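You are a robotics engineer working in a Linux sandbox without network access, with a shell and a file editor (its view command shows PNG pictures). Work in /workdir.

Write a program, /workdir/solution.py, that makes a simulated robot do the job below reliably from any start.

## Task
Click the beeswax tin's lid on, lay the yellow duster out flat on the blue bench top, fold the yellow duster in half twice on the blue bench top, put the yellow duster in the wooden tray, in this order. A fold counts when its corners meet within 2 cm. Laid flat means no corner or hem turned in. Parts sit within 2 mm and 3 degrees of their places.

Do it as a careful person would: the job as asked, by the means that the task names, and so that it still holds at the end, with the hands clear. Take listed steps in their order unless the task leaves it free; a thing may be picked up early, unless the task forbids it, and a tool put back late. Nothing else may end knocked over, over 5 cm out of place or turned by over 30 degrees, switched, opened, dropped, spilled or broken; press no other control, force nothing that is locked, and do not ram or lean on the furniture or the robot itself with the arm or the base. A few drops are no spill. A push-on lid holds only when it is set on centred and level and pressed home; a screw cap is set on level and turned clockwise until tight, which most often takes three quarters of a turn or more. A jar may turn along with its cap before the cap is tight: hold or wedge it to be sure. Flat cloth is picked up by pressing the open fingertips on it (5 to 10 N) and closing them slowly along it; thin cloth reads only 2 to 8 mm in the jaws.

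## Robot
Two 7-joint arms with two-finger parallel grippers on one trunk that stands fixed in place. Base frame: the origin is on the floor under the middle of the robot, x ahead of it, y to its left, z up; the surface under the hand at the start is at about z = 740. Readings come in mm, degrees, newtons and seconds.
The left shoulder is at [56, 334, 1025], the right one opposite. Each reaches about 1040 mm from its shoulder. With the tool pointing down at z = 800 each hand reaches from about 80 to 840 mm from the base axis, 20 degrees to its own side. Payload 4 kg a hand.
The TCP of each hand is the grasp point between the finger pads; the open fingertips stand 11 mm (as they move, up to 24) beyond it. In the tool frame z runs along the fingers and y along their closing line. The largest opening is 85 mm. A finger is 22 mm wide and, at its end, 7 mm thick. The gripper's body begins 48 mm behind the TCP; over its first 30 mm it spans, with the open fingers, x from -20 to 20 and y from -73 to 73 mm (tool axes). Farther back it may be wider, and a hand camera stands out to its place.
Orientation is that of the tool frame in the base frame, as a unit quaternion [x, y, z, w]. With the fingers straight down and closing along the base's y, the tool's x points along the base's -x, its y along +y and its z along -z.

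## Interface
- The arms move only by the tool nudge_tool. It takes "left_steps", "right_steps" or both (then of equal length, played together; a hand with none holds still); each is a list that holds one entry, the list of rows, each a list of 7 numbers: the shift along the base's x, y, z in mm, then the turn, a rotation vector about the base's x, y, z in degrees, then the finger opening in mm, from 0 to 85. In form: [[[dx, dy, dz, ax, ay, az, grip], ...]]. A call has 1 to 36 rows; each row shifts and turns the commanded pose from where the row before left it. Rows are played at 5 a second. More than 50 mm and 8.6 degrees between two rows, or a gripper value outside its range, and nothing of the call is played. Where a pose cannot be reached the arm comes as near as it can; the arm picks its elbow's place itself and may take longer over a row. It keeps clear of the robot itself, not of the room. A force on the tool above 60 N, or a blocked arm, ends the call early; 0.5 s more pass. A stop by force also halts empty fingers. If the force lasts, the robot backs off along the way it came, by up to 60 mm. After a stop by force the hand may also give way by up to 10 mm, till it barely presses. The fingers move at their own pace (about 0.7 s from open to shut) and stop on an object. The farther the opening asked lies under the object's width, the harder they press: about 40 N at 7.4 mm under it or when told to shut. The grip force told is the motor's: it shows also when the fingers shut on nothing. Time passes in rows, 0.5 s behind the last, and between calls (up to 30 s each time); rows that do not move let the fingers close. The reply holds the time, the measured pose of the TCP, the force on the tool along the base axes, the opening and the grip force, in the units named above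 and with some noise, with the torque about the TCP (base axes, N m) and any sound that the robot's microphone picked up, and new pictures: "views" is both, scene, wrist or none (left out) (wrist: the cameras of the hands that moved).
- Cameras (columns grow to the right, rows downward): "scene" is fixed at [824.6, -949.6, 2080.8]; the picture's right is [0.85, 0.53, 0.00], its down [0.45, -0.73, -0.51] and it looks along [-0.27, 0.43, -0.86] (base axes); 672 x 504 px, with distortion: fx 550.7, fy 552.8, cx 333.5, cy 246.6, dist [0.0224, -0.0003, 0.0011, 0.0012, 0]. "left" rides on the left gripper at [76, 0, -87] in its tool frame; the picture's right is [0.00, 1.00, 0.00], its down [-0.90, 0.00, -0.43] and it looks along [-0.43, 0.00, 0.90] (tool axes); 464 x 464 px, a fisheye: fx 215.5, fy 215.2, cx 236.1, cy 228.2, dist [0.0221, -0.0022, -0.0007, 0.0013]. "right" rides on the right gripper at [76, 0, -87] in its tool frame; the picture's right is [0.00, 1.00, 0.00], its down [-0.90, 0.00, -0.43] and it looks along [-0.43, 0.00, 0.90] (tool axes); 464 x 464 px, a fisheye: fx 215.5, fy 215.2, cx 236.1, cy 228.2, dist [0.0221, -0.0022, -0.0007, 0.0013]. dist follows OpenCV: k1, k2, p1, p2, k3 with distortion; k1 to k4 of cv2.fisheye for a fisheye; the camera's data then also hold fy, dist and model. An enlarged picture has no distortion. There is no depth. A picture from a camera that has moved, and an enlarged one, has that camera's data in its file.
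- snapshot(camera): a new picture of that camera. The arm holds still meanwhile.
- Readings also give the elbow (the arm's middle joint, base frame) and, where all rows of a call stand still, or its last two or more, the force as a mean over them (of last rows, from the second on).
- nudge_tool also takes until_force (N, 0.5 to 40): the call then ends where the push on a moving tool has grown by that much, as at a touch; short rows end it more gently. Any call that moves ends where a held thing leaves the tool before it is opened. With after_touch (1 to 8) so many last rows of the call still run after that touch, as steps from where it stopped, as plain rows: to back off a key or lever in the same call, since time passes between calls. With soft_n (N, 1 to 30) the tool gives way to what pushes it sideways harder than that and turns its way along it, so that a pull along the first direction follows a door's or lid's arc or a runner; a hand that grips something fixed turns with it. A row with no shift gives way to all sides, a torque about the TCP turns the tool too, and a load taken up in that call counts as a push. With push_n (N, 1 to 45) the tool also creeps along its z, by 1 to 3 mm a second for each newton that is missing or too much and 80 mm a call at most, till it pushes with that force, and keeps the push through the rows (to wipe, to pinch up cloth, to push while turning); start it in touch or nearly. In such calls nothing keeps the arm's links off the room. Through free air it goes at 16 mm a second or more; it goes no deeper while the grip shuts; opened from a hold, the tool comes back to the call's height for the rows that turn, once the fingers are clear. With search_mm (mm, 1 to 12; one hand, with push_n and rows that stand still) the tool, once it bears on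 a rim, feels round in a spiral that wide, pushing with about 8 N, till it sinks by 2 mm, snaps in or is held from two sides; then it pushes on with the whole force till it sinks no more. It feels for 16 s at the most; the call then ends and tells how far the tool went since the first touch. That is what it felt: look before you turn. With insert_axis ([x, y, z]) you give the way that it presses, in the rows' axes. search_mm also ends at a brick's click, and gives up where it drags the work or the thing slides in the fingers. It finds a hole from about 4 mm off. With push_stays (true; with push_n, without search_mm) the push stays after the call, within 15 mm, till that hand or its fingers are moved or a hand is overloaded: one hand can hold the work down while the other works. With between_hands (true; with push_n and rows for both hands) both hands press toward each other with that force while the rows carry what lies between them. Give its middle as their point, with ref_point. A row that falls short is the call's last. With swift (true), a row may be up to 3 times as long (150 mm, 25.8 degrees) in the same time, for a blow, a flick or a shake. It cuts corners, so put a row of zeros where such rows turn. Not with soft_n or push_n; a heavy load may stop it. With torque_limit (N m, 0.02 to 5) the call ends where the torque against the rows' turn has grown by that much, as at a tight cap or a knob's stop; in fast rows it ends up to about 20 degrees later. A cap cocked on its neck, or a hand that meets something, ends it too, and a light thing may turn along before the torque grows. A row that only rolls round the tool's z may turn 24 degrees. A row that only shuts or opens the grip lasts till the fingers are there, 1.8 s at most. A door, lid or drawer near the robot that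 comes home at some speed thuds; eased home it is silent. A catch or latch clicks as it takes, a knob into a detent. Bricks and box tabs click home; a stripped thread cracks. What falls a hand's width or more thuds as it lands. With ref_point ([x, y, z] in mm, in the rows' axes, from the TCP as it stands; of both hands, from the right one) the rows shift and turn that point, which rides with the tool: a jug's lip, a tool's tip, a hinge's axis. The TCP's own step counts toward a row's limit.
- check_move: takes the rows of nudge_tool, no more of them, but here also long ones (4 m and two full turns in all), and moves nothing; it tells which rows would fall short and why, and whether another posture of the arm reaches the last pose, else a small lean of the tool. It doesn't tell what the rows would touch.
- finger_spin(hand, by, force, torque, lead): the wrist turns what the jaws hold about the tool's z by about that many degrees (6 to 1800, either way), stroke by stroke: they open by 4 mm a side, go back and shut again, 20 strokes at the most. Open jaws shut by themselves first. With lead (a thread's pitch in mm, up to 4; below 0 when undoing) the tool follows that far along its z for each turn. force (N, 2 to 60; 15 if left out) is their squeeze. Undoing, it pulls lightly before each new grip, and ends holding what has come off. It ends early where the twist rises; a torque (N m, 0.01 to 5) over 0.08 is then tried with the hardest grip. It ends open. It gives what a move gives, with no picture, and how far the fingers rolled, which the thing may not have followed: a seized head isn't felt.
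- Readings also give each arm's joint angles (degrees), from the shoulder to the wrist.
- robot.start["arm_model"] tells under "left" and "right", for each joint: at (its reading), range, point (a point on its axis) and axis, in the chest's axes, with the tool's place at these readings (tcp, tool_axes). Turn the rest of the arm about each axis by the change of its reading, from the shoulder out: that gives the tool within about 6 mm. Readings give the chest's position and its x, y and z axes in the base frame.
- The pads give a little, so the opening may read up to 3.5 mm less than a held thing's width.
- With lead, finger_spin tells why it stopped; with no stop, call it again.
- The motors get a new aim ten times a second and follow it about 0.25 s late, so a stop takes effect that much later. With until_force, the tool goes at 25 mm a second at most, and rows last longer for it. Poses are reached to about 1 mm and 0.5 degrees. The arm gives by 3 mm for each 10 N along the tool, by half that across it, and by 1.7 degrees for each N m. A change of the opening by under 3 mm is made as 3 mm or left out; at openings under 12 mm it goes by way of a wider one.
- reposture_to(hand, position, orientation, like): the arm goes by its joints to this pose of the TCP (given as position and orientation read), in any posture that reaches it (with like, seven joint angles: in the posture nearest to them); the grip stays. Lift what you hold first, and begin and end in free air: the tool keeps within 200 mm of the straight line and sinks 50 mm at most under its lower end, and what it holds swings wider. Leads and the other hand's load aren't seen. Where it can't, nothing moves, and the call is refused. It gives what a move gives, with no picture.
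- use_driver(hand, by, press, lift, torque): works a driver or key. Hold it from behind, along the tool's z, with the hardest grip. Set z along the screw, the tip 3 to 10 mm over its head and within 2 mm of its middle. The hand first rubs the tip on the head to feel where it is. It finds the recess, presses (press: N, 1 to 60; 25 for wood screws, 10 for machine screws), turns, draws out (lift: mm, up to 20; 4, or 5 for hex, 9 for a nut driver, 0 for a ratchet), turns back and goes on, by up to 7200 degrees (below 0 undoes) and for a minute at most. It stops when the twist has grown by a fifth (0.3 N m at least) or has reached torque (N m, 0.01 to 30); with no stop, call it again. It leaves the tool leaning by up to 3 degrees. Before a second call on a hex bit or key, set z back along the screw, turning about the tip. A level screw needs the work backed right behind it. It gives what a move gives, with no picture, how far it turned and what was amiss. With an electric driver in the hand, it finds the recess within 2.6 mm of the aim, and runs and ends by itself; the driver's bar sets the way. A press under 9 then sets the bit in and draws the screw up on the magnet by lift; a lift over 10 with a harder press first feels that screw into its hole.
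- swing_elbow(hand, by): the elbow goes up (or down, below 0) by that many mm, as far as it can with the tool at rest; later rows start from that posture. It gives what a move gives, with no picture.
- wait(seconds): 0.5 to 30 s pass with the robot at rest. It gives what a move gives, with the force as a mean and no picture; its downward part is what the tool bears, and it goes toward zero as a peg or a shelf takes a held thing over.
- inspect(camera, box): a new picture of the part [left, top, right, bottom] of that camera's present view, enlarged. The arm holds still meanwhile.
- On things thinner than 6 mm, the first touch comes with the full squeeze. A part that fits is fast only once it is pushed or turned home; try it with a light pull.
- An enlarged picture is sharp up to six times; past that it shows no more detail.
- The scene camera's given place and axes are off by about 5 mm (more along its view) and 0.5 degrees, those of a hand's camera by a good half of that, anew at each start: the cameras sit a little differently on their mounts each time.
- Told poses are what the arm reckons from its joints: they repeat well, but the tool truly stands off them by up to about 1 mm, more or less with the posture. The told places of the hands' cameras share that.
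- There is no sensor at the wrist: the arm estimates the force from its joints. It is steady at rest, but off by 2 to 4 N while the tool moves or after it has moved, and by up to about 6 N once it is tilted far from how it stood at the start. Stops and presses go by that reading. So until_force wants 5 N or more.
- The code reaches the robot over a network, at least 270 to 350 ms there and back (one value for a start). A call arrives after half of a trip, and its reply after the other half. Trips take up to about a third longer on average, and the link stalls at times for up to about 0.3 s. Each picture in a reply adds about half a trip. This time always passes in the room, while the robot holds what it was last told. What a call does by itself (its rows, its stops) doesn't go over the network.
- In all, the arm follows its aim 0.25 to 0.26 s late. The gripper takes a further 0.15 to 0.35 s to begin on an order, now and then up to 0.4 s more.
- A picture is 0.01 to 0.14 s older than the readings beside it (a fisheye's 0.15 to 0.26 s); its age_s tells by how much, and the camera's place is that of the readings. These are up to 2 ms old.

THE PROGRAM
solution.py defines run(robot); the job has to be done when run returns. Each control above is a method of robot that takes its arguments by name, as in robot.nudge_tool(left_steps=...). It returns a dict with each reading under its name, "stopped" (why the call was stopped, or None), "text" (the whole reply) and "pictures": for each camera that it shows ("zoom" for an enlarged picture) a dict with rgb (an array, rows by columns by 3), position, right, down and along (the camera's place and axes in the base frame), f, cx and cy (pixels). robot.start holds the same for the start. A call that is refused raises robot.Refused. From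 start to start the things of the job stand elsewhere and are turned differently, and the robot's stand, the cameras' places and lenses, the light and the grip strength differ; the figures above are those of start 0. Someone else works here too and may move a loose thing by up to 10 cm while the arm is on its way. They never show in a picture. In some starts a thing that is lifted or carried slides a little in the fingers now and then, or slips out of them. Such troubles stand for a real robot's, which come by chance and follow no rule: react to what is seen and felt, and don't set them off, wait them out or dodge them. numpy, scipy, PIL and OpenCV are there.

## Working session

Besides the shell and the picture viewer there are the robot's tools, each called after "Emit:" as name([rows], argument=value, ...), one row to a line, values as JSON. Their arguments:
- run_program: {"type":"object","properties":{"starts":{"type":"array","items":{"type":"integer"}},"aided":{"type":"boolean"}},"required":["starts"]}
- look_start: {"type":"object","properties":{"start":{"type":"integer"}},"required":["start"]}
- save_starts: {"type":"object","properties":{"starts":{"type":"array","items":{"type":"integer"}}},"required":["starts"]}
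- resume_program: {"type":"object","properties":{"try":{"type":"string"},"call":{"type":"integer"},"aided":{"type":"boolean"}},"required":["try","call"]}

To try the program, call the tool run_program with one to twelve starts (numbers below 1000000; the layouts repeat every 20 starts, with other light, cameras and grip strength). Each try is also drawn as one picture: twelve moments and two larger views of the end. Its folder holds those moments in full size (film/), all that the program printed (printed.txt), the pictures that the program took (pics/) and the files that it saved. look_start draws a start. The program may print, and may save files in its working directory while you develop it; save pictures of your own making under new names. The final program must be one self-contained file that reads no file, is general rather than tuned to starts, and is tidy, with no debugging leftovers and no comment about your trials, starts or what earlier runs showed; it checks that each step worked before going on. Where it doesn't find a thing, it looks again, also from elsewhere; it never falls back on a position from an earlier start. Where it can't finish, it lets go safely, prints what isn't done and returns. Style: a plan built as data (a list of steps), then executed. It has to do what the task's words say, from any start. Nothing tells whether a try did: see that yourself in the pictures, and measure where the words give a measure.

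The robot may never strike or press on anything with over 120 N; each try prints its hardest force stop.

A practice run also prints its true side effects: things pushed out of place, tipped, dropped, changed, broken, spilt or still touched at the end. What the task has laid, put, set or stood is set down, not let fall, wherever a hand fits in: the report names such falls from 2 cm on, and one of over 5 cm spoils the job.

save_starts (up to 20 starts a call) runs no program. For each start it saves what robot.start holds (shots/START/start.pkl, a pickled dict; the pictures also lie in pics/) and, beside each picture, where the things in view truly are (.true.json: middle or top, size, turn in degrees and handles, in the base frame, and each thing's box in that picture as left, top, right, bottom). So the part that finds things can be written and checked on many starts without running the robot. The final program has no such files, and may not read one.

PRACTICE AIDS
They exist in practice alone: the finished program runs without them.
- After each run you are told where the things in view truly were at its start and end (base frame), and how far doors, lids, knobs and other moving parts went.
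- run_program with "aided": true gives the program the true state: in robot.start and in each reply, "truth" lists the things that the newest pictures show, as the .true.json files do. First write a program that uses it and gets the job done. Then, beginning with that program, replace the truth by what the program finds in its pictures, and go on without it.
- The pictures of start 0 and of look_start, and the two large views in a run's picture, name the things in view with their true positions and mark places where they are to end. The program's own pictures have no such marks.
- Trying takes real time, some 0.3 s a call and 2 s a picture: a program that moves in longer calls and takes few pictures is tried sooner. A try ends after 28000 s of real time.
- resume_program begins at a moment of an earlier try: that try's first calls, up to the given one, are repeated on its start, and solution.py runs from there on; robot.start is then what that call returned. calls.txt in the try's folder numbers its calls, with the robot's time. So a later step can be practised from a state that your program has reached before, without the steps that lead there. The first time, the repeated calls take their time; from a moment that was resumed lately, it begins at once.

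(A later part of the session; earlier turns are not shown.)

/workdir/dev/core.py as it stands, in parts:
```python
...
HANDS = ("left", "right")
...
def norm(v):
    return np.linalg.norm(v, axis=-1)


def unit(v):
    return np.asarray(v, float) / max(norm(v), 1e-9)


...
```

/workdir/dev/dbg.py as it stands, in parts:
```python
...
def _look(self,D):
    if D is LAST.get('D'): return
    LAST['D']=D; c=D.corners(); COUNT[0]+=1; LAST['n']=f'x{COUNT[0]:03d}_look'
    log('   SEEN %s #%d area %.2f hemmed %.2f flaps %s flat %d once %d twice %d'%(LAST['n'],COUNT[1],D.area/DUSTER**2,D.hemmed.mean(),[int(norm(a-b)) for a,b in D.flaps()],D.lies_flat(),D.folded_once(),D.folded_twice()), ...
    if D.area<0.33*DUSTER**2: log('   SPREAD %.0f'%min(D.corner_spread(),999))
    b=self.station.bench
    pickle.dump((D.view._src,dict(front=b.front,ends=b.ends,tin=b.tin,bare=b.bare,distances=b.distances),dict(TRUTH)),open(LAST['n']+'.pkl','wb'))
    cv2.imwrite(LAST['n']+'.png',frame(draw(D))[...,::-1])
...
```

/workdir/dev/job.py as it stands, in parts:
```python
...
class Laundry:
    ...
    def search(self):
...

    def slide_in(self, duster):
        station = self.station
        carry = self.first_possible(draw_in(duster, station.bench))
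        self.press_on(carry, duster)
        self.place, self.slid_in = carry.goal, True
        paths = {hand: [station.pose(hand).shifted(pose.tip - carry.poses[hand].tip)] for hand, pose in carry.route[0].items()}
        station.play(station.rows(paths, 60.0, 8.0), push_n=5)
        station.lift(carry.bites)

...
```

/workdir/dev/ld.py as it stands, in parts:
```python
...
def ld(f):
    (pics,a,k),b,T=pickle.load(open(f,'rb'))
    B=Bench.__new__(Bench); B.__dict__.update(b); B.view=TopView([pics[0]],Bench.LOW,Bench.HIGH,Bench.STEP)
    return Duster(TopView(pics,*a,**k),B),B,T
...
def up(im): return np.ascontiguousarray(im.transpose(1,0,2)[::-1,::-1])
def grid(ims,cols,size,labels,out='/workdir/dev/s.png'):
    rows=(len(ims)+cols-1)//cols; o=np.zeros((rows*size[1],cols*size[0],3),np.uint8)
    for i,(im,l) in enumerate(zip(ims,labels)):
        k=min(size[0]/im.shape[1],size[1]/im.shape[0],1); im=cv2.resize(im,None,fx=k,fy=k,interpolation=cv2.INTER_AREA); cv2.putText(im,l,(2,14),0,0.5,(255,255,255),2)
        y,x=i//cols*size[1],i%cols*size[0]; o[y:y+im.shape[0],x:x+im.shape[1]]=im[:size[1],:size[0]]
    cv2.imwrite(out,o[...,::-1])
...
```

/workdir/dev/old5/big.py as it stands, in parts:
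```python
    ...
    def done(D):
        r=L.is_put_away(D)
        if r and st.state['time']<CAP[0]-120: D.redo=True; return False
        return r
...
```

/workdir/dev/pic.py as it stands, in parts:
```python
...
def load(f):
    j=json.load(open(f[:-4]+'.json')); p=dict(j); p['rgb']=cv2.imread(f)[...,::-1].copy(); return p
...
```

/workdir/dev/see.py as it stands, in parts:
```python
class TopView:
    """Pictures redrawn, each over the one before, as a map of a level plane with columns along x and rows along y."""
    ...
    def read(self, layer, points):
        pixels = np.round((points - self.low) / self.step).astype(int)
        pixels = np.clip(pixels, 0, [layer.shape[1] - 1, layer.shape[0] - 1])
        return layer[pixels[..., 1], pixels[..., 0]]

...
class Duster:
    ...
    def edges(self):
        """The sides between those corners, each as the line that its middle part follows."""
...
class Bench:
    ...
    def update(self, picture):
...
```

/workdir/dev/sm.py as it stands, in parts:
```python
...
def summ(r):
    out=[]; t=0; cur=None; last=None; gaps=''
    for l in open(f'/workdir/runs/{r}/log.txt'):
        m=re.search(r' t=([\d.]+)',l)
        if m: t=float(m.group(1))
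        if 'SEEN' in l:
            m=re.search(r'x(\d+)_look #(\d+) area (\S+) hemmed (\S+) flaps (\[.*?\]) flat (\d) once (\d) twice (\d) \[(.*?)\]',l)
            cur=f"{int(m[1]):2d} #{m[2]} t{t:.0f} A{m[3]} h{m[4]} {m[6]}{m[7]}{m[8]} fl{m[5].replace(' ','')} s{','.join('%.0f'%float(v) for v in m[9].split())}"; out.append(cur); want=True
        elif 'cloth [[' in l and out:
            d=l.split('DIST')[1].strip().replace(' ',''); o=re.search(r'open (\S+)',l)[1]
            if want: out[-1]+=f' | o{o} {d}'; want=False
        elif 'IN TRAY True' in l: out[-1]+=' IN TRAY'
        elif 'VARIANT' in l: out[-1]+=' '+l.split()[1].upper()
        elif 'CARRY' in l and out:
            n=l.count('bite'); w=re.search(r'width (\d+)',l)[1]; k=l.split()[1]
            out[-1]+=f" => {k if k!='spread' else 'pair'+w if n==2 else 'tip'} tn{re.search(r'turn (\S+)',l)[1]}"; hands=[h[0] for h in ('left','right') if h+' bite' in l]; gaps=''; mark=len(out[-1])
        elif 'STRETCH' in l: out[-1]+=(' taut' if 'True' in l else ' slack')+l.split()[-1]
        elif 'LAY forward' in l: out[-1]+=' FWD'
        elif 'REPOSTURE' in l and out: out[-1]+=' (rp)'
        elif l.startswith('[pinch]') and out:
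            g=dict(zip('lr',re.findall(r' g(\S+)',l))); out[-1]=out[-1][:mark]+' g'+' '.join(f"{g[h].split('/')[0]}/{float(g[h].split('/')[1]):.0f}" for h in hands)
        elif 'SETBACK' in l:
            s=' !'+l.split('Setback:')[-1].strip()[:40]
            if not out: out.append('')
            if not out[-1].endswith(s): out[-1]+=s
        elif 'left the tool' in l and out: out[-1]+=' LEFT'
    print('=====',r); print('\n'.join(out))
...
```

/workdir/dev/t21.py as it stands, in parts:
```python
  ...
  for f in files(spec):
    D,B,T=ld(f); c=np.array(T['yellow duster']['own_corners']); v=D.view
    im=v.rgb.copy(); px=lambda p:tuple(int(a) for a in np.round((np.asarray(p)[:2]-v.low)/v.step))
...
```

View /workdir/dev/s.png

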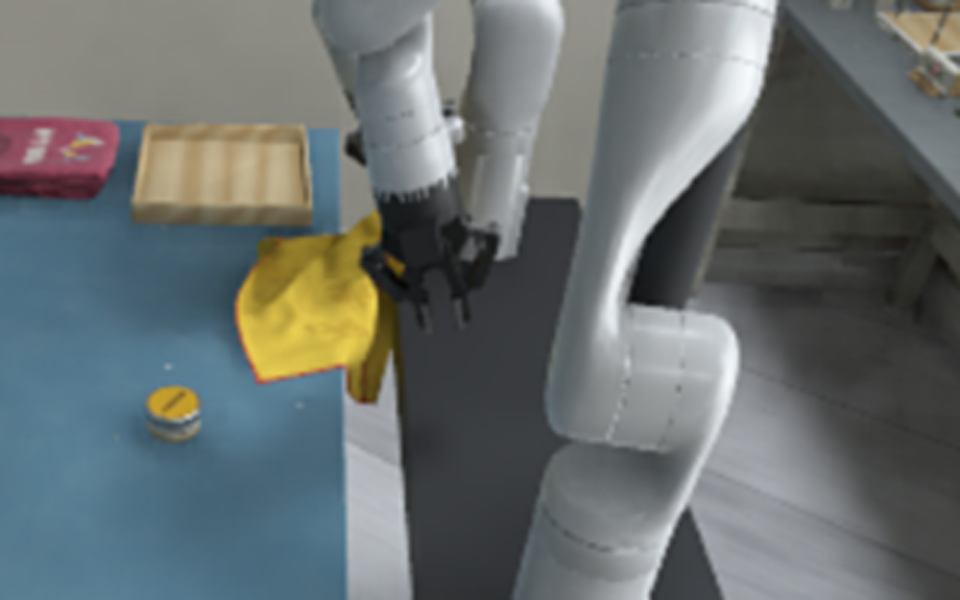

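```bash
cd /workdir/runs; for f in 04[2-6]_start*/log.txt; do python3 - "$f" <<'EOF'
import sys,re
for l in open(sys.argv[1]):
    if 'BENCH' in l:
        m=re.search(r"BENCH (\S+) \[(.*?)\].*'top': \[(\S+), (\S+),",l)
        if m: 
            f=float(m[1]); e=[float(x) for x in m[2].split()]; print(sys.argv[1][:11],'front err %.0f'%(f-(float(m[3])-290)),'ends err %.0f %.0f'%(e[0]-(float(m[4])-590),e[1]-(float(m[4])+590)))
        else: print(l[:200])
EOF
done | column -c 200; ls 046_start60/pics | head
```

```text
000_left.json
000_left.png
000_right.json
000_right.png
000_scene.json
000_scene.png
005_left.json
005_left.png
006_right.json
006_right.pngbash: column: command not found
Exception ignored on flushing sys.stdout:
BrokenPipeError: [Errno 32] Broken pipe
Exception ignored on flushing sys.stdout:
BrokenPipeError: [Errno 32] Broken pipe
Exception ignored on flushing sys.stdout:
BrokenPipeError: [Errno 32] Broken pipe
Exception ignored on flushing sys.stdout:
BrokenPipeError: [Errno 32] Broken pipe
Exception ignored on flushing sys.stdout:
BrokenPipeError: [Errno 32] Broken pipe
Exception ignored on flushing sys.stdout:
BrokenPipeError: [Errno 32] Broken pipe
Exception ignored on flushing sys.stdout:
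BrokenPipeError: [Errno 32] Broken pipe
Exception ignored on flushing sys.stdout:
BrokenPipeError: [Errno 32] Broken pipe
Exception ignored on flushing sys.stdout:
BrokenPipeError: [Errno 32] Broken pipe
Exception ignored on flushing sys.stdout:
BrokenPipeError: [Errno 32] Broken pipe
Exception ignored on flushing sys.stdout:
BrokenPipeError: [Errno 32] Broken pipe
Exception ignored on flushing sys.stdout:
BrokenPipeError: [Errno 32] Broken pipe
Exception ignored on flushing sys.stdout:
BrokenPipeError: [Errno 32] Broken pipe
Exception ignored on flushing sys.stdout:
BrokenPipeError: [Errno 32] Broken pipe
Exception ignored on flushing sys.stdout:
BrokenPipeError: [Errno 32] Broken pipe
Exception ignored on flushing sys.stdout:
BrokenPipeError: [Errno 32] Broken pipe
Exception ignored on flushing sys.stdout:
BrokenPipeError: [Errno 32] Broken pipe
Exception ignored on flushing sys.stdout:
BrokenPipeError: [Errno 32] Broken pipe
Exception ignored on flushing sys.stdout:
BrokenPipeError: [Errno 32] Broken pipe
Exception ignored on flushing sys.stdout:
BrokenPipeError: [Errno 32] Broken pipe
Exception ignored on flushing sys.stdout:
BrokenPipeError: [Errno 32] Broken pipe
Exception ignored on flushing sys.stdout:
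BrokenPipeError: [Errno 32] Broken pipe
Exception ignored on flushing sys.stdout:
BrokenPipeError: [Errno 32] Broken pipe
Exception ignored on flushing sys.stdout:
BrokenPipeError: [Errno 32] Broken pipe
Exception ignored on flushing sys.stdout:
BrokenPipeError: [Errno 32] Broken pipe
Exception ignored on flushing sys.stdout:
BrokenPipeError: [Errno 32] Broken pipe
Exception ignored on flushing sys.stdout:
BrokenPipeError: [Errno 32] Broken pipe
Exception ignored on flushing sys.stdout:
BrokenPipeError: [Errno 32] Broken pipe
Exception ignored on flushing sys.stdout:
BrokenPipeError: [Errno 32] Broken pipe
Exception ignored on flushing sys.stdout:
BrokenPipeError: [Errno 32] Broken pipe
Exception ignored on flushing sys.stdout:
BrokenPipeError: [Errno 32] Broken pipe
Exception ignored on flushing sys.stdout:
BrokenPipeError: [Errno 32] Broken pipe
Exception ignored on flushing sys.stdout:
BrokenPipeError: [Errno 32] Broken pipe
Exception ignored on flushing sys.stdout:
BrokenPipeError: [Errno 32] Broken pipe
Exception ignored on flushing sys.stdout:
BrokenPipeError: [Errno 32] Broken pipe
Exception ignored on flushing sys.stdout:
BrokenPipeError: [Errno 32] Broken pipe
Exception ignored on flushing sys.stdout:
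BrokenPipeError: [Errno 32] Broken pipe
Exception ignored on flushing sys.stdout:
BrokenPipeError: [Errno 32] Broken pipe
Exception ignored on flushing sys.stdout:
BrokenPipeError: [Errno 32] Broken pipe
Exception ignored on flushing sys.stdout:
BrokenPipeError: [Errno 32] Broken pipe
Exception ignored on flushing sys.stdout:
BrokenPipeError: [Errno 32] Broken pipe
Exception ignored on flushing sys.stdout:
BrokenPipeError: [Errno 32] Broken pipe
Exception ignored on flushing sys.stdout:
BrokenPipeError: [Errno 32] Broken pipe
Exception ignored on flushing sys.stdout:
BrokenPipeError: [Errno 32] Broken pipe
Exception ignored on flushing sys.stdout:
BrokenPipeError: [Errno 32] Broken pipe
Exception ignored on flushing sys.stdout:
BrokenPipeError: [Errno 32] Broken pipe
Exception ignored on flushing sys.stdout:
BrokenPipeError: [Errno 32] Broken pipe
Exception ignored on flushing sys.stdout:
BrokenPipeError: [Errno 32] Broken pipe
Exception ignored on flushing sys.stdout:
BrokenPipeError: [Errno 32] Broken pipe
Exception ignored on flushing sys.stdout:
BrokenPipeError: [Errno 32] Broken pipe
Exception ignored on flushing sys.stdout:
BrokenPipeError: [Errno 32] Broken pipe
Exception ignored on flushing sys.stdout:
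BrokenPipeError: [Errno 32] Broken pipe
Exception ignored on flushing sys.stdout:
BrokenPipeError: [Errno 32] Broken pipe
Exception ignored on flushing sys.stdout:
BrokenPipeError: [Errno 32] Broken pipe
Exception ignored on flushing sys.stdout:
BrokenPipeError: [Errno 32] Broken pipe
Exception ignored on flushing sys.stdout:
BrokenPipeError: [Errno 32] Broken pipe
Exception ignored on flushing sys.stdout:
BrokenPipeError: [Errno 32] Broken pipe
Exception ignored on flushing sys.stdout:
BrokenPipeError: [Errno 32] Broken pipe
Exception ignored on flushing sys.stdout:
BrokenPipeError: [Errno 32] Broken pipe
Exception ignored on flushing sys.stdout:
BrokenPipeError: [Errno 32] Broken pipe
```

```bash
cd /workdir/dev; cat > t22.py <<'EOF'
import sys,re,glob
out=[]
for f in sorted(glob.glob('/workdir/runs/04[2-9]_start*/log.txt')):
  for l in open(f):
    if 'BENCH' in l:
        m=re.search(r"BENCH (\S+) \[(.*?)\].*'top': \[(\S+), (\S+),",l)
        if m:
            x=float(m[1]); e=[float(v) for v in m[2].split()]; out.append('%s f%.0f e%.0f,%.0f'%(f.split('/')[-2].replace('start',''),x-(float(m[3])-290),e[0]-(float(m[4])-590),e[1]-(float(m[4])+590)))
print(' | '.join(out))
EOF
python3 t22.py; cat pic.py; cat > t23.py <<'EOF'
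from ld import *
import json
from PIL import Image
def pic(p):
    d=json.load(open(p+'.json')); d={k:(np.array(v) if isinstance(v,list) else v) for k,v in d.items()}; d['rgb']=np.array(Image.open(p+'.png').convert('RGB')); return d
if __name__=='__main__':
    ims=[]
    for r in sys.argv[1:]:
        ps=sorted(glob.glob(f'/workdir/runs/{r}/pics/*.png'))[3:6]
        for p in ps:
            P=pic(p[:-4]); v=TopView([P],(100,-700),(700,700),2.0); im=v.rgb.copy(); im2=im.copy(); im2[v.blue&v.seen]=(0,0,255); ims+= [up(im),up(im2)]
    grid(ims,2,(700,300),['']*len(ims))
EOF
cat ../runs/046_start60/pics/005_left.json | head -c 600
```

```text
042_0 f-4 e-6,6 | 042_1 f-8 e-4,4 | 042_10 f-10 e-14,10 | 042_11 f-8 e0,8 | 042_13 f-8 e4,8 | 042_14 f-10 e-18,10 | 042_18 f-10 e-2,10 | 042_19 f-12 e-6,10 | 042_2 f-6 e-10,10 | 042_3 f-14 e-4,12 | 042_4 f-8 e-6,10 | 042_8 f-8 e-8,4 | 043_0 f-4 e-6,6 | 043_1 f-8 e-4,4 | 043_12 f-8 e-6,6 | 043_13 f-8 e4,8 | 043_16 f-6 e-8,4 | 043_17 f-10 e-4,4 | 043_19 f-12 e-6,10 | 043_2 f-6 e-10,10 | 043_3 f-14 e-4,12 | 043_5 f-8 e-10,18 | 043_6 f-6 e-8,8 | 043_9 f-12 e-2,6 | 044_23 f-6 e-12,4 | 044_24 f-8 e-10,6 | 044_25 f-8 e-10,2 | 044_26 f-10 e-4,4 | 044_27 f-4 e-4,4 | 044_28 f-8 e-4,8 | 044_30 f-6 e2,6 | 044_31 f-4 e-8,4 | 044_33 f-8 e0,8 | 044_34 f-10 e-2,6 | 044_35 f-10 e-8,8 | 044_38 f-6 e58,10 | 045_40 f-4 e-2,10 | 045_41 f-8 e-8,8 | 045_42 f-10 e-10,6 | 045_43 f-6 e-4,4 | 045_44 f-8 e-2,6 | 045_45 f-8 e-2,2 | 045_46 f-6 e-8,8 | 045_47 f-8 e12,8 | 045_48 f-12 e-12,8 | 045_49 f-12 e-10,6 | 045_50 f-2 e2,10 | 045_51 f-8 e0,12 | 046_52 f-8 e-6,6 | 046_53 f-12 e5,4 | 046_54 f-6 e-10,10 | 046_55 f-10 e-8,8 | 046_56 f-6 e-8,4 | 046_57 f-14 e-4,12 | 046_58 f-6 e-2,2 | 046_59 f-8 e-6,6 | 046_60 f-52 e-150,10 | 046_61 f-8 e4,4 | 046_62 f-10 e-2,10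 | 046_63 f-10 e-12,12
import json,cv2,numpy as np,glob
def load(f):
    j=json.load(open(f[:-4]+'.json')); p=dict(j); p['rgb']=cv2.imread(f)[...,::-1].copy(); return p
def truth(s):
    T={}
    for f in glob.glob(f'/workdir/shots/{s%20}/pics/*.true.json'):
        for t in json.load(open(f))['things']: T[t['name']]=t
    return T
{"position": [428.0, 379.4, 1120.4], "right": [0.0002, -1.0, -0.0037], "down": [-0.9024, -0.0017, 0.4309], "along": [-0.4309, 0.0033, -0.9023], "f": 215.5, "cx": 236.1, "cy": 228.2, "fy": 215.2, "dist": [0.0221, -0.0022, -0.0007, 0.0013], "model": "fisheye", "age_s": 0.166}
```

```bash
cd /workdir/dev; python3 t23.py 046_start60 044_start38
```

```text
(no output)
```

View /workdir/dev/s.png

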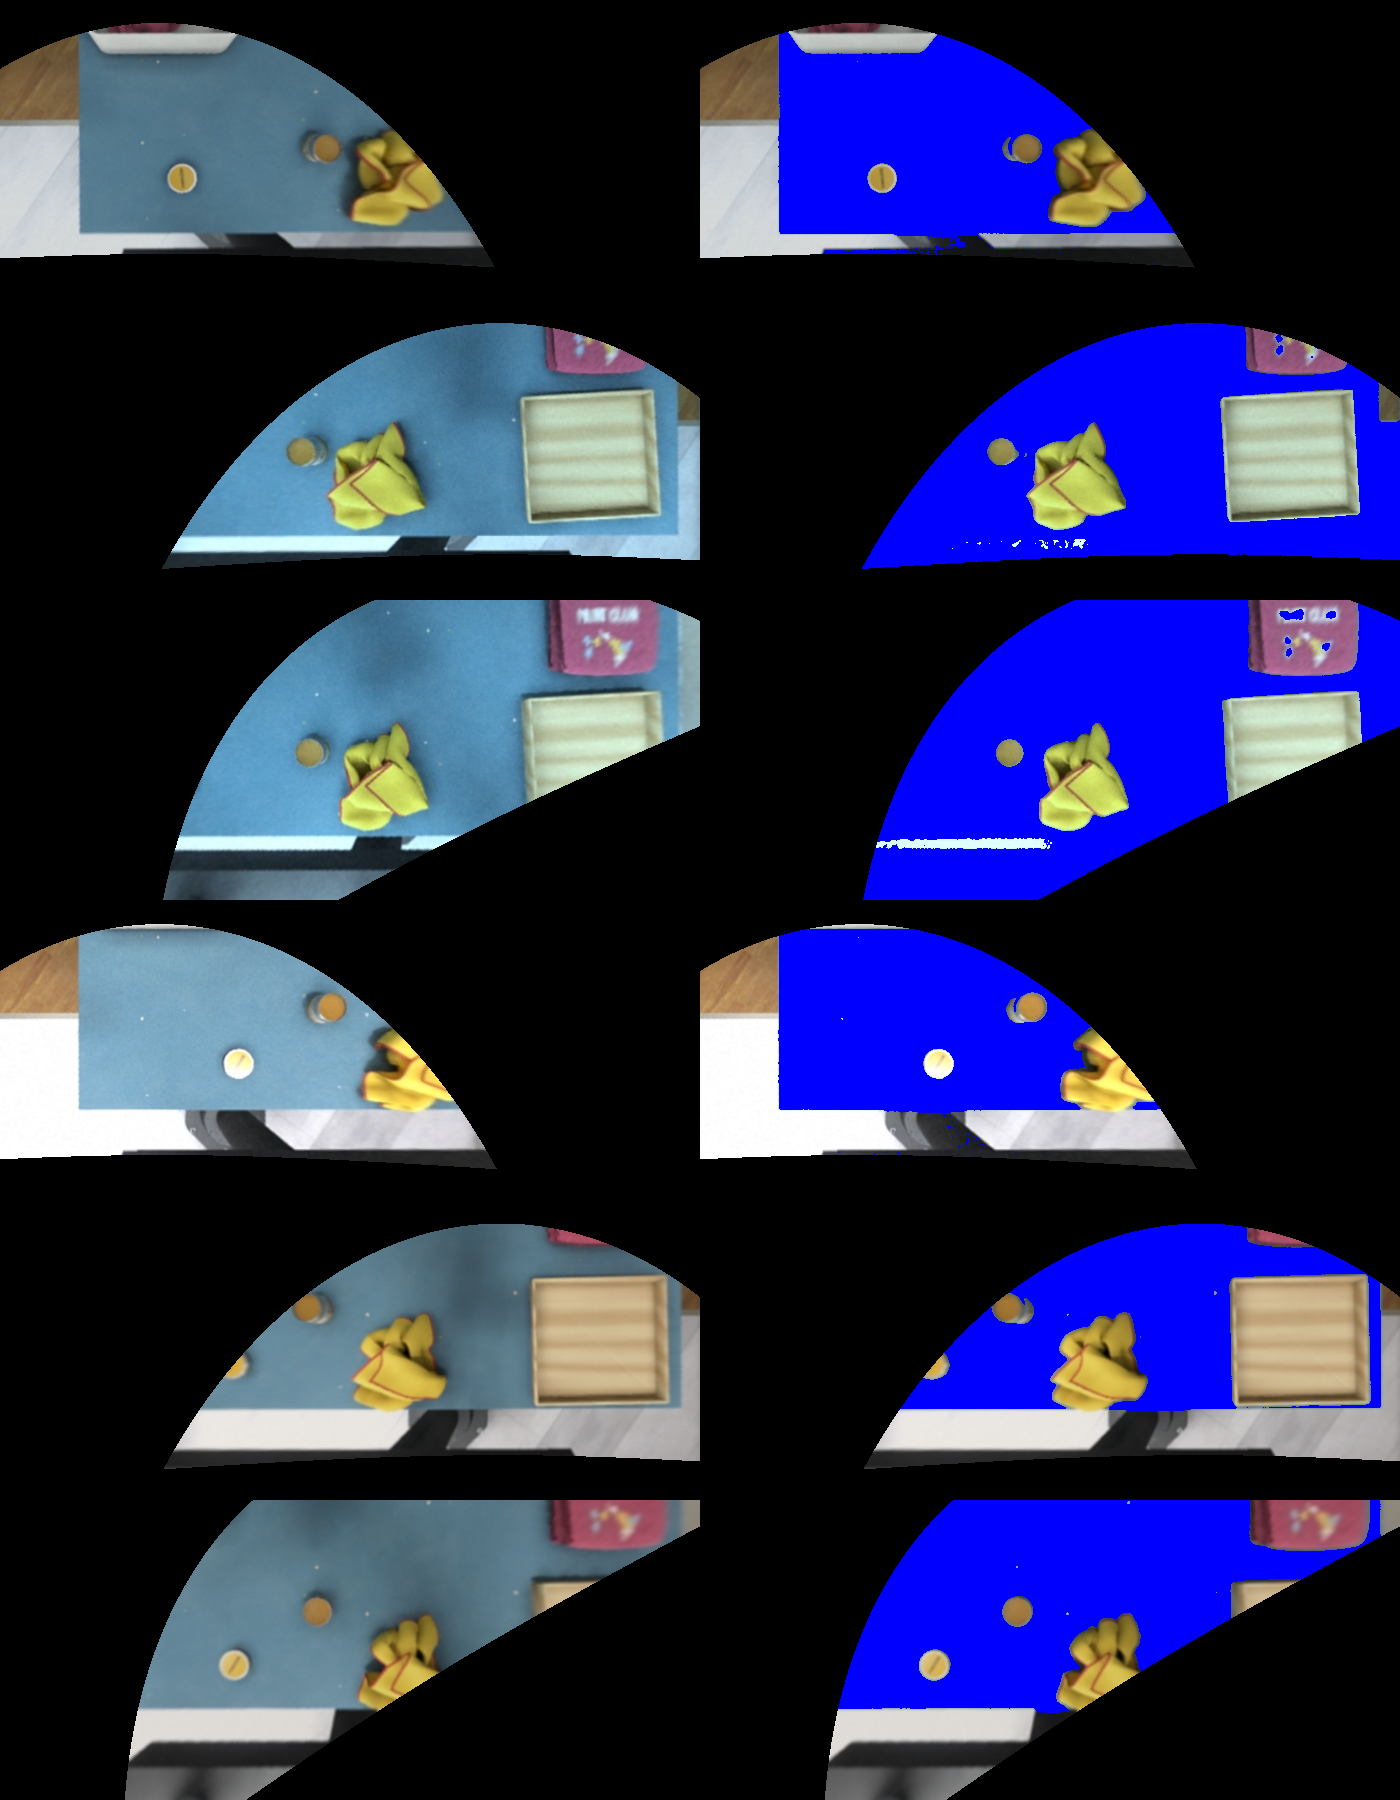

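```bash
cd /workdir/dev; cat > t24.py <<'EOF'
from t23 import *
np.set_printoptions(precision=2)
R=[];done=set()
for d in sorted(glob.glob('/workdir/runs/04[2-9]_start*')):
    n=d.split('start')[-1]
    if n in done: continue
    done.add(n); ps=sorted(glob.glob(d+'/pics/*.png')); row=[]
    for h in HANDS:
        own=[p for p in ps if p.endswith(h+'.png')]; cs=[]
        for p in (own[0],own[1],own[len(own)//2]):
            P=pic(p[:-4]); v=TopView([P],(440,-500),(800,450),6.0); m=v.blue&v.seen
            c=np.median(v.rgb[m],axis=0); cs.append(c/c[1]); 
            if p==own[1]: R.append([*(c/c[1]),c[1]])
        row.append(' '.join('%.2f/%.2f'%(c[0],c[2]) for c in cs)+' g%.0f'%R[-1][3])
    print(n,' | '.join(row))
R=np.array(R); print(R.mean(0),R.std(0),R.min(0),R.max(0))
EOF
python3 t24.py
```

```text
0 0.74/1.10 0.74/1.09 0.74/1.09 g157 | 0.73/1.07 0.73/1.08 0.71/1.07 g111
1 0.74/1.11 0.74/1.09 0.76/1.09 g148 | 0.72/1.11 0.74/1.10 0.73/1.11 g135
10 0.71/1.18 0.71/1.17 0.72/1.16 g132 | 0.72/1.14 0.72/1.15 0.72/1.14 g130
11 0.74/1.13 0.74/1.12 0.74/1.12 g144 | 0.71/1.14 0.71/1.14 0.71/1.13 g142
13 0.74/1.08 0.75/1.08 0.75/1.07 g143 | 0.76/1.11 0.75/1.11 0.74/1.11 g101
14 0.73/1.15 0.72/1.13 0.74/1.13 g120 | 0.68/1.19 0.68/1.18 0.68/1.19 g114
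18 0.68/1.19 0.69/1.17 0.69/1.17 g136 | 0.71/1.14 0.71/1.15 0.71/1.14 g134
19 0.73/1.10 0.72/1.10 0.74/1.09 g134 | 0.75/1.09 0.75/1.08 0.74/1.09 g127
2 0.72/1.13 0.72/1.12 0.72/1.11 g122 | 0.66/1.17 0.67/1.16 0.67/1.16 g99
3 0.70/1.20 0.70/1.18 0.71/1.17 g149 | 0.72/1.17 0.71/1.16 0.71/1.16 g131
4 0.74/1.09 0.74/1.08 0.75/1.08 g144 | 0.74/1.10 0.74/1.10 0.73/1.09 g117
8 0.78/1.05 0.78/1.05 0.78/1.04 g125 | 0.74/1.07 0.73/1.06 0.73/1.06 g140
12 0.72/1.16 0.72/1.15 0.73/1.15 g147 | 0.72/1.18 0.72/1.19 0.72/1.16 g138
16 0.73/1.12 0.73/1.13 0.73/1.13 g141 | 0.74/1.11 0.74/1.11 0.75/1.11 g127
17 0.75/1.14 0.75/1.13 0.76/1.13 g132 | 0.71/1.16 0.72/1.16 0.72/1.16 g123
5 0.73/1.16 0.72/1.16 0.73/1.14 g153 | 0.71/1.18 0.72/1.18 0.72/1.18 g156
6 0.72/1.12 0.72/1.11 0.73/1.11 g141 | 0.75/1.10 0.76/1.10 0.74/1.09 g111
9 0.71/1.14 0.71/1.12 0.71/1.13 g152 | 0.73/1.11 0.73/1.10 0.74/1.11 g126
23 0.71/1.13 0.71/1.12 0.71/1.12 g141 | 0.71/1.11 0.71/1.12 0.70/1.12 g120
24 0.73/1.11 0.72/1.10 0.73/1.09 g122 | 0.74/1.09 0.73/1.09 0.72/1.09 g147
25 0.73/1.12 0.72/1.11 0.72/1.11 g130 | 0.74/1.13 0.74/1.11 0.73/1.12 g134
26 0.73/1.13 0.74/1.12 0.74/1.13 g129 | 0.76/1.10 0.77/1.09 0.76/1.08 g106
27 0.74/1.10 0.74/1.10 0.74/1.09 g136 | 0.74/1.11 0.74/1.11 0.73/1.11 g145
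28 0.69/1.16 0.70/1.16 0.69/1.15 g126 | 0.72/1.14 0.72/1.14 0.73/1.14 g127
30 0.73/1.10 0.73/1.08 0.73/1.08 g137 | 0.78/1.03 0.78/1.02 0.78/1.02 g126
31 0.72/1.16 0.74/1.13 0.72/1.14 g165 | 0.70/1.19 0.70/1.17 0.70/1.20 g149
33 0.72/1.17 0.71/1.15 0.74/1.16 g140 | 0.72/1.17 0.73/1.19 0.74/1.18 g112
34 0.73/1.10 0.73/1.10 0.75/1.09 g135 | 0.75/1.09 0.74/1.08 0.74/1.09 g131
35 0.81/1.03 0.80/1.04 0.81/1.03 g166 | 0.74/1.10 0.75/1.09 0.74/1.08 g136
38 0.74/1.17 0.73/1.14 0.73/1.16 g166 | 0.74/1.13 0.74/1.13 0.72/1.12 g107
40 0.73/1.14 0.73/1.13 0.73/1.13 g135 | 0.77/1.10 0.76/1.10 0.75/1.11 g141
41 0.72/1.16 0.73/1.14 0.73/1.14 g144 | 0.73/1.15 0.75/1.14 0.73/1.14 g138
42 0.71/1.11 0.71/1.11 0.72/1.10 g151 | 0.71/1.11 0.71/1.12 0.70/1.11 g139
43 0.75/1.09 0.76/1.08 0.75/1.08 g123 | 0.72/1.10 0.73/1.12 0.73/1.10 g124
44 0.73/1.13 0.75/1.12 nan/nan g152 | 0.76/1.11 0.76/1.11 0.76/1.13 g147
45 0.75/1.10 0.74/1.11 0.75/1.11 g122 | 0.73/1.09 0.73/1.09 0.74/1.09 g122
46 0.77/1.03 0.78/1.04 0.79/1.03 g137 | 0.74/1.08 0.73/1.08 0.73/1.09 g116
47 0.75/1.10 0.75/1.08 0.76/1.09 g136 | 0.76/1.07 0.76/1.08 0.76/1.07 g140
48 0.77/1.11 0.76/1.09 0.76/1.09 g127 | 0.70/1.15 0.69/1.16 0.70/1.16 g124
49 0.75/1.07 0.76/1.06 0.76/1.05 g142 | 0.72/1.07 0.72/1.07 0.72/1.08 g170
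50 0.72/1.11 0.73/1.11 0.73/1.11 g136 | 0.81/1.03 0.82/1.05 0.80/1.04 g141
51 0.69/1.16 0.69/1.15 0.69/1.17 g144 | 0.75/1.13 0.74/1.12 0.74/1.13 g130
52 0.72/1.21 0.72/1.19 0.72/1.20 g151 | 0.72/1.10 0.73/1.11 0.71/1.10 g118
53 0.73/1.16 0.73/1.15 0.74/1.14 g139 | 0.76/1.09 0.77/1.10 0.77/1.10 g128
54 0.74/1.10 0.73/1.10 0.74/1.09 g143 | 0.76/1.10 0.75/1.11 0.75/1.11 g108
55 0.75/1.08 0.75/1.07 0.76/1.06 g135 | 0.75/1.08 0.76/1.09 0.76/1.09 g127
56 0.73/1.10 0.73/1.09 0.74/1.10 g139 | 0.75/1.05 0.74/1.04 0.76/1.04 g136
57 0.74/1.09 0.74/1.09 0.74/1.08 g163 | 0.73/1.10 0.72/1.10 0.72/1.11 g140
58 0.73/1.11 0.72/1.10 0.73/1.11 g163 | 0.73/1.12 0.73/1.13 0.72/1.12 g119
59 0.75/1.15 0.75/1.15 0.78/1.14 g151 | 0.72/1.17 0.72/1.17 0.73/1.16 g134
60 0.68/1.18 0.69/1.16 0.69/1.17 g114 | 0.58/1.27 0.58/1.28 0.57/1.29 g123
61 0.71/1.10 0.73/1.10 0.74/1.10 g150 | 0.71/1.10 0.74/1.10 0.73/1.10 g145
62 0.72/1.10 0.72/1.09 0.73/1.09 g151 | 0.76/1.07 0.75/1.07 0.75/1.07 g126
63 0.76/1.12 0.75/1.10 0.78/1.10 g154 | 0.73/1.12 0.72/1.13 0.73/1.15 g120
[  0.73   1.     1.12 134.62] [ 0.03  0.    0.04 14.71] [ 0.58  1.    1.02 99.  ] [  0.82   1.     1.28 170.  ]
numpy/_core/fromnumeric.py:3860: RuntimeWarning: Mean of empty slice.
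  return _methods._mean(a, axis=axis, dtype=dtype,
numpy/_core/_methods.py:136: RuntimeWarning: invalid value encountered in divide
  ret = um.true_divide(
```

```bash
cd /workdir/dev; cat > t25.py <<'EOF'
from ld import *
import re
ims=[];Ls=[]
for d in sorted(glob.glob('/workdir/runs/04[3-9]_start*')):
    L=open(d+'/log.txt').read().split('\n'); ev=[]
    for l in L:
        if 'SEEN' in l: m=re.search(r'x(\d+)_look #\d+ area (\S+) hemmed (\S+) .* flat (\d)',l); ev.append(dict(n=m[1],A=float(m[2]),h=float(m[3]),flat=m[4]=='1',kind=None,fwd=False))
        elif 'CARRY' in l and ev: ev[-1].update(kind=l.split()[1],bites=[np.array(x.split(),float) for x in re.findall(r'bite \[(.*?)\]',l)])
        elif 'LAY forward' in l and ev: ev[-1]['fwd']=True
    for i,e in enumerate(ev[:-2]):
        if e['fwd'] and e['A']>0.68 and ev[i+1]['kind']=='slide_in' and (not ev[i+2]['flat'] if sys.argv[1]=='bad' else ev[i+2]['flat']):
            row=[]
            for k in ((e,ev[i+2]) if sys.argv[1]=='bad' else (e,)):
                D,B,T=ld(f"{d}/x{k['n']}_look.pkl"); v=D.view; im=v.rgb.copy(); px=lambda p:tuple(int(a) for a in np.round((np.asarray(p)[:2]-v.low)/v.step))
                if k is e:
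                    for b in e['bites']: cv2.circle(im,px(b),9,(0,0,0),-1)
                ims.append(up(im)); Ls.append(d[-11:].replace('_start',':')+':'+k['n'][1:] if k is e else '->')
print(len(ims))
grid(ims,10,(190,190),Ls)
EOF
python3 t25.py good; cp s.png s1.png; python3 t25.py bad
```

```text
47
36
```

View /workdir/dev/s1.png

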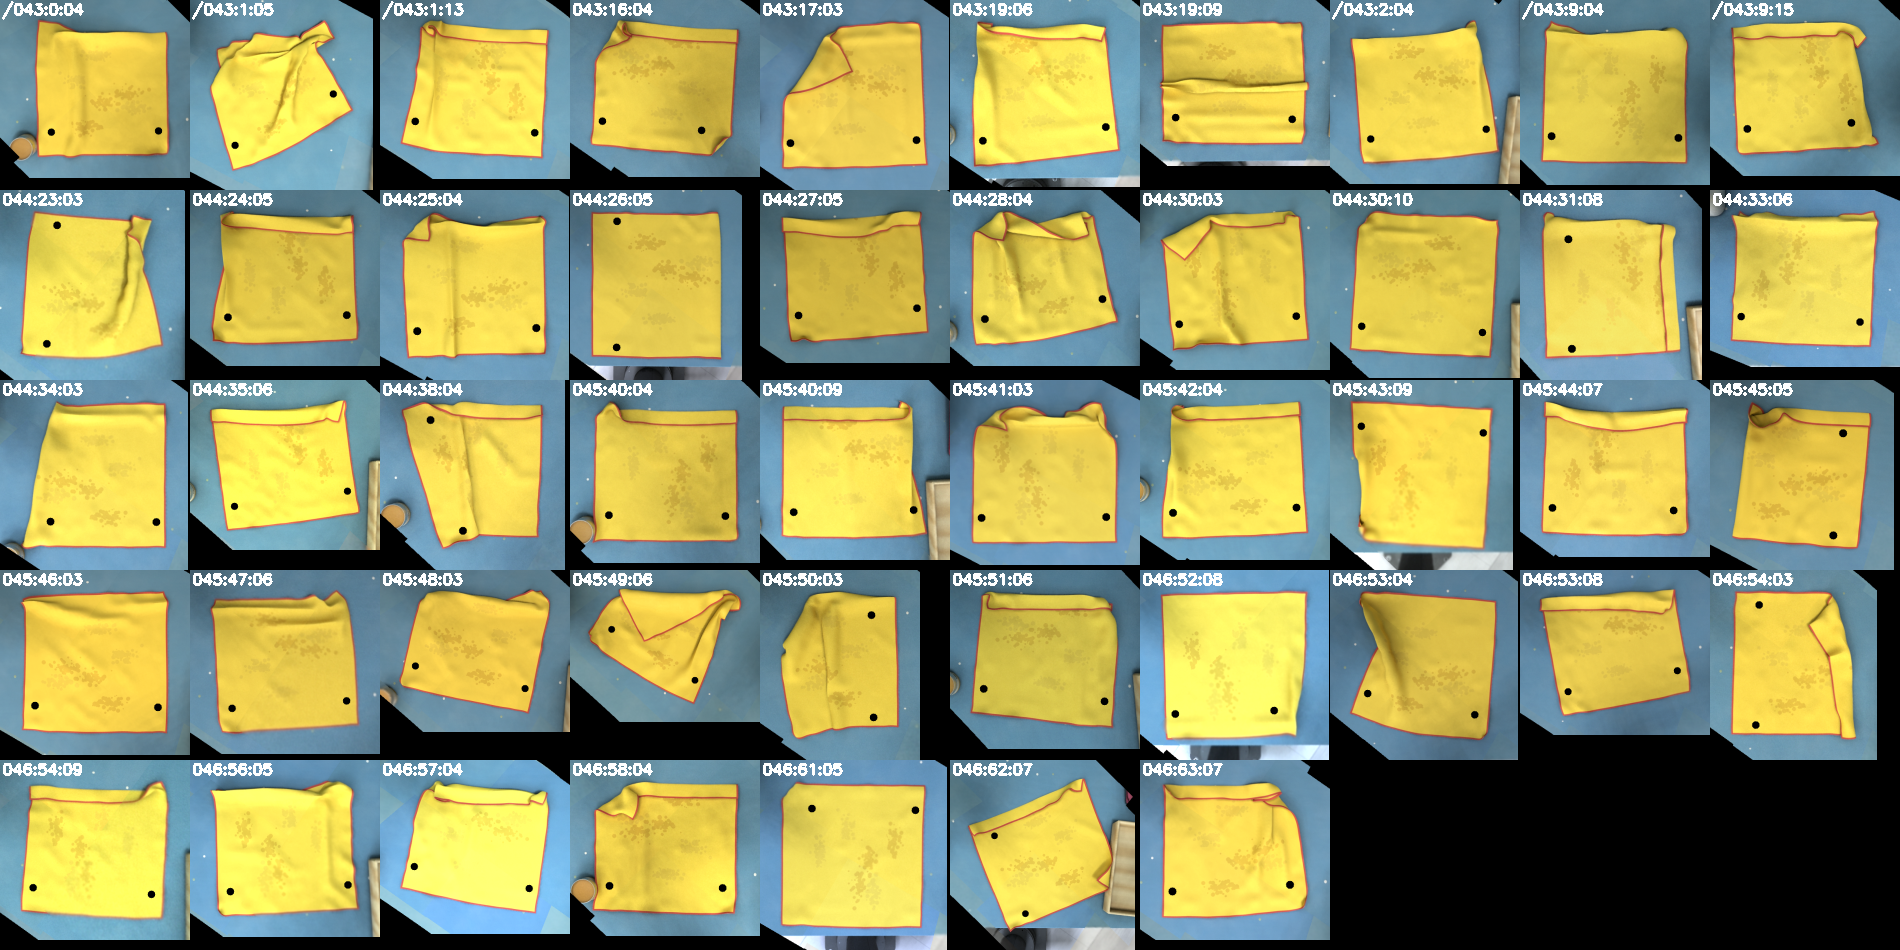

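View /workdir/dev/s.png

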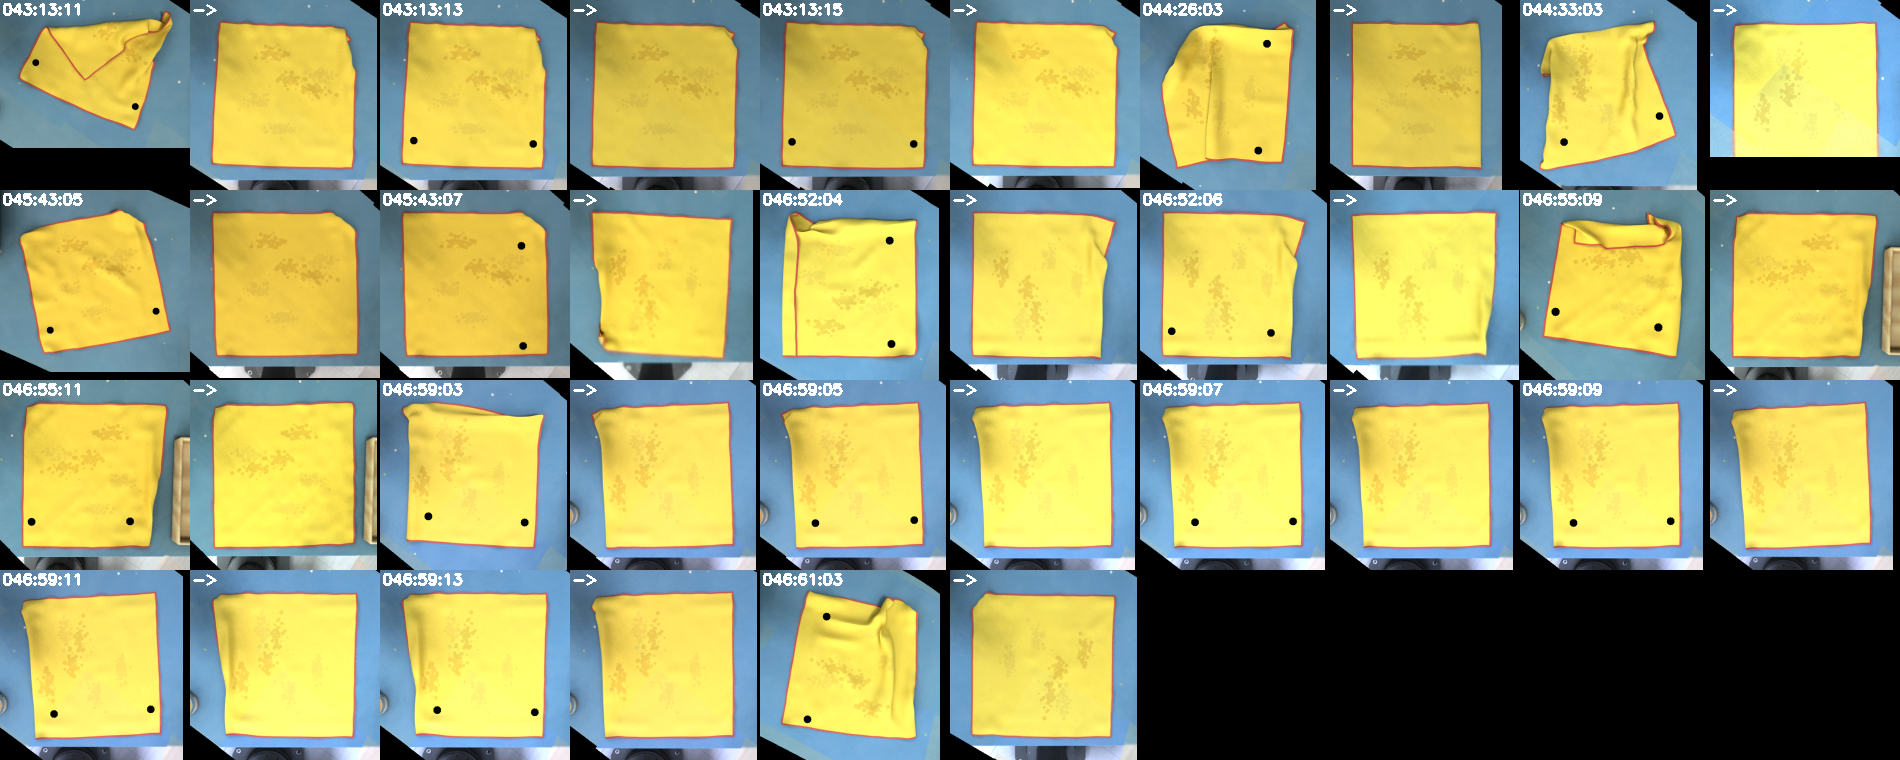

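```bash
cd /workdir/dev; cat > t26.py <<'EOF'
from ld import *
import re
R=[]
for d in sorted(glob.glob('/workdir/runs/04[3-9]_start*')):
    for l in open(d+'/log.txt'):
        m=re.search(r'SEEN x(\d+)_look #\d+ area (\S+) hemmed (\S+) .* flat (\d)',l)
        if m and float(m[2])>0.98 and float(m[3])>0.95:
            f=f"{d}/x{m[1]}_look.pkl"; D,B,T=ld(f); c=np.array(T['yellow duster']['own_corners']); E=D.edges(); v=D.view
            for a,b in zip(E,E[1:]+E[:1]):
                A=np.array([a.inward,b.inward]); p=np.linalg.solve(A,[a.inward@a.middle,b.inward@b.middle]); w=unit(a.inward+b.inward)
                k=np.argmin(norm(c[:,:2]-p)); cen=c[:,:2].mean(0)
                others=np.delete(c[:,:2],k,0); 
                gap=norm(D.outline-p).min(); near=norm(D.outline-p)<30
                red=v.read(ndimage.maximum_filter(D.redness,5),D.outline[near]).min()
                opp=c[(k+2)%4,:2]; mid=(c[(k+1)%4,:2]+c[(k+3)%4,:2])/2
                short=237-norm(c[k,:2]-mid)
                u=np.round((p+w*14-v.low)/v.step).astype(int); im=cv2.resize(up(cv2.getRectSubPix(v.rgb,(64,64),(float(u[0]),float(u[1])))),None,fx=2,fy=2)
                R.append((short,gap,red,c[k,2]-740,k,d[-11:].replace('_start',':')+':'+m[1][1:],im,m[4]))
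pickle.dump(R,open('/tmp/R.pk','wb'))
R.sort(key=lambda r:-r[0]); print(len(R))
ims=[]
for r in R[:84]:
    im=r[6].copy(); cv2.putText(im,'g%.0f r%.1f f%s'%(r[1],r[2],r[7]),(2,124),0,0.45,(0,0,0),1); ims.append(im)
grid(ims,14,(130,130),['s%.0f z%.0f k%d'%(r[0],r[3],r[4]) for r in R[:84]])
good=[r for r in R if r[0]<5 and r[3]<5]; print(len(good),'gap',np.percentile([r[1] for r in good],[50,90,97,100]),'red',np.percentile([r[2]*100 for r in good],[0,3,10,50]))
EOF
python3 t26.py
```

```text
228
153 gap [3. 5. 6. 8.] red [69. 71. 76. 80.]
```

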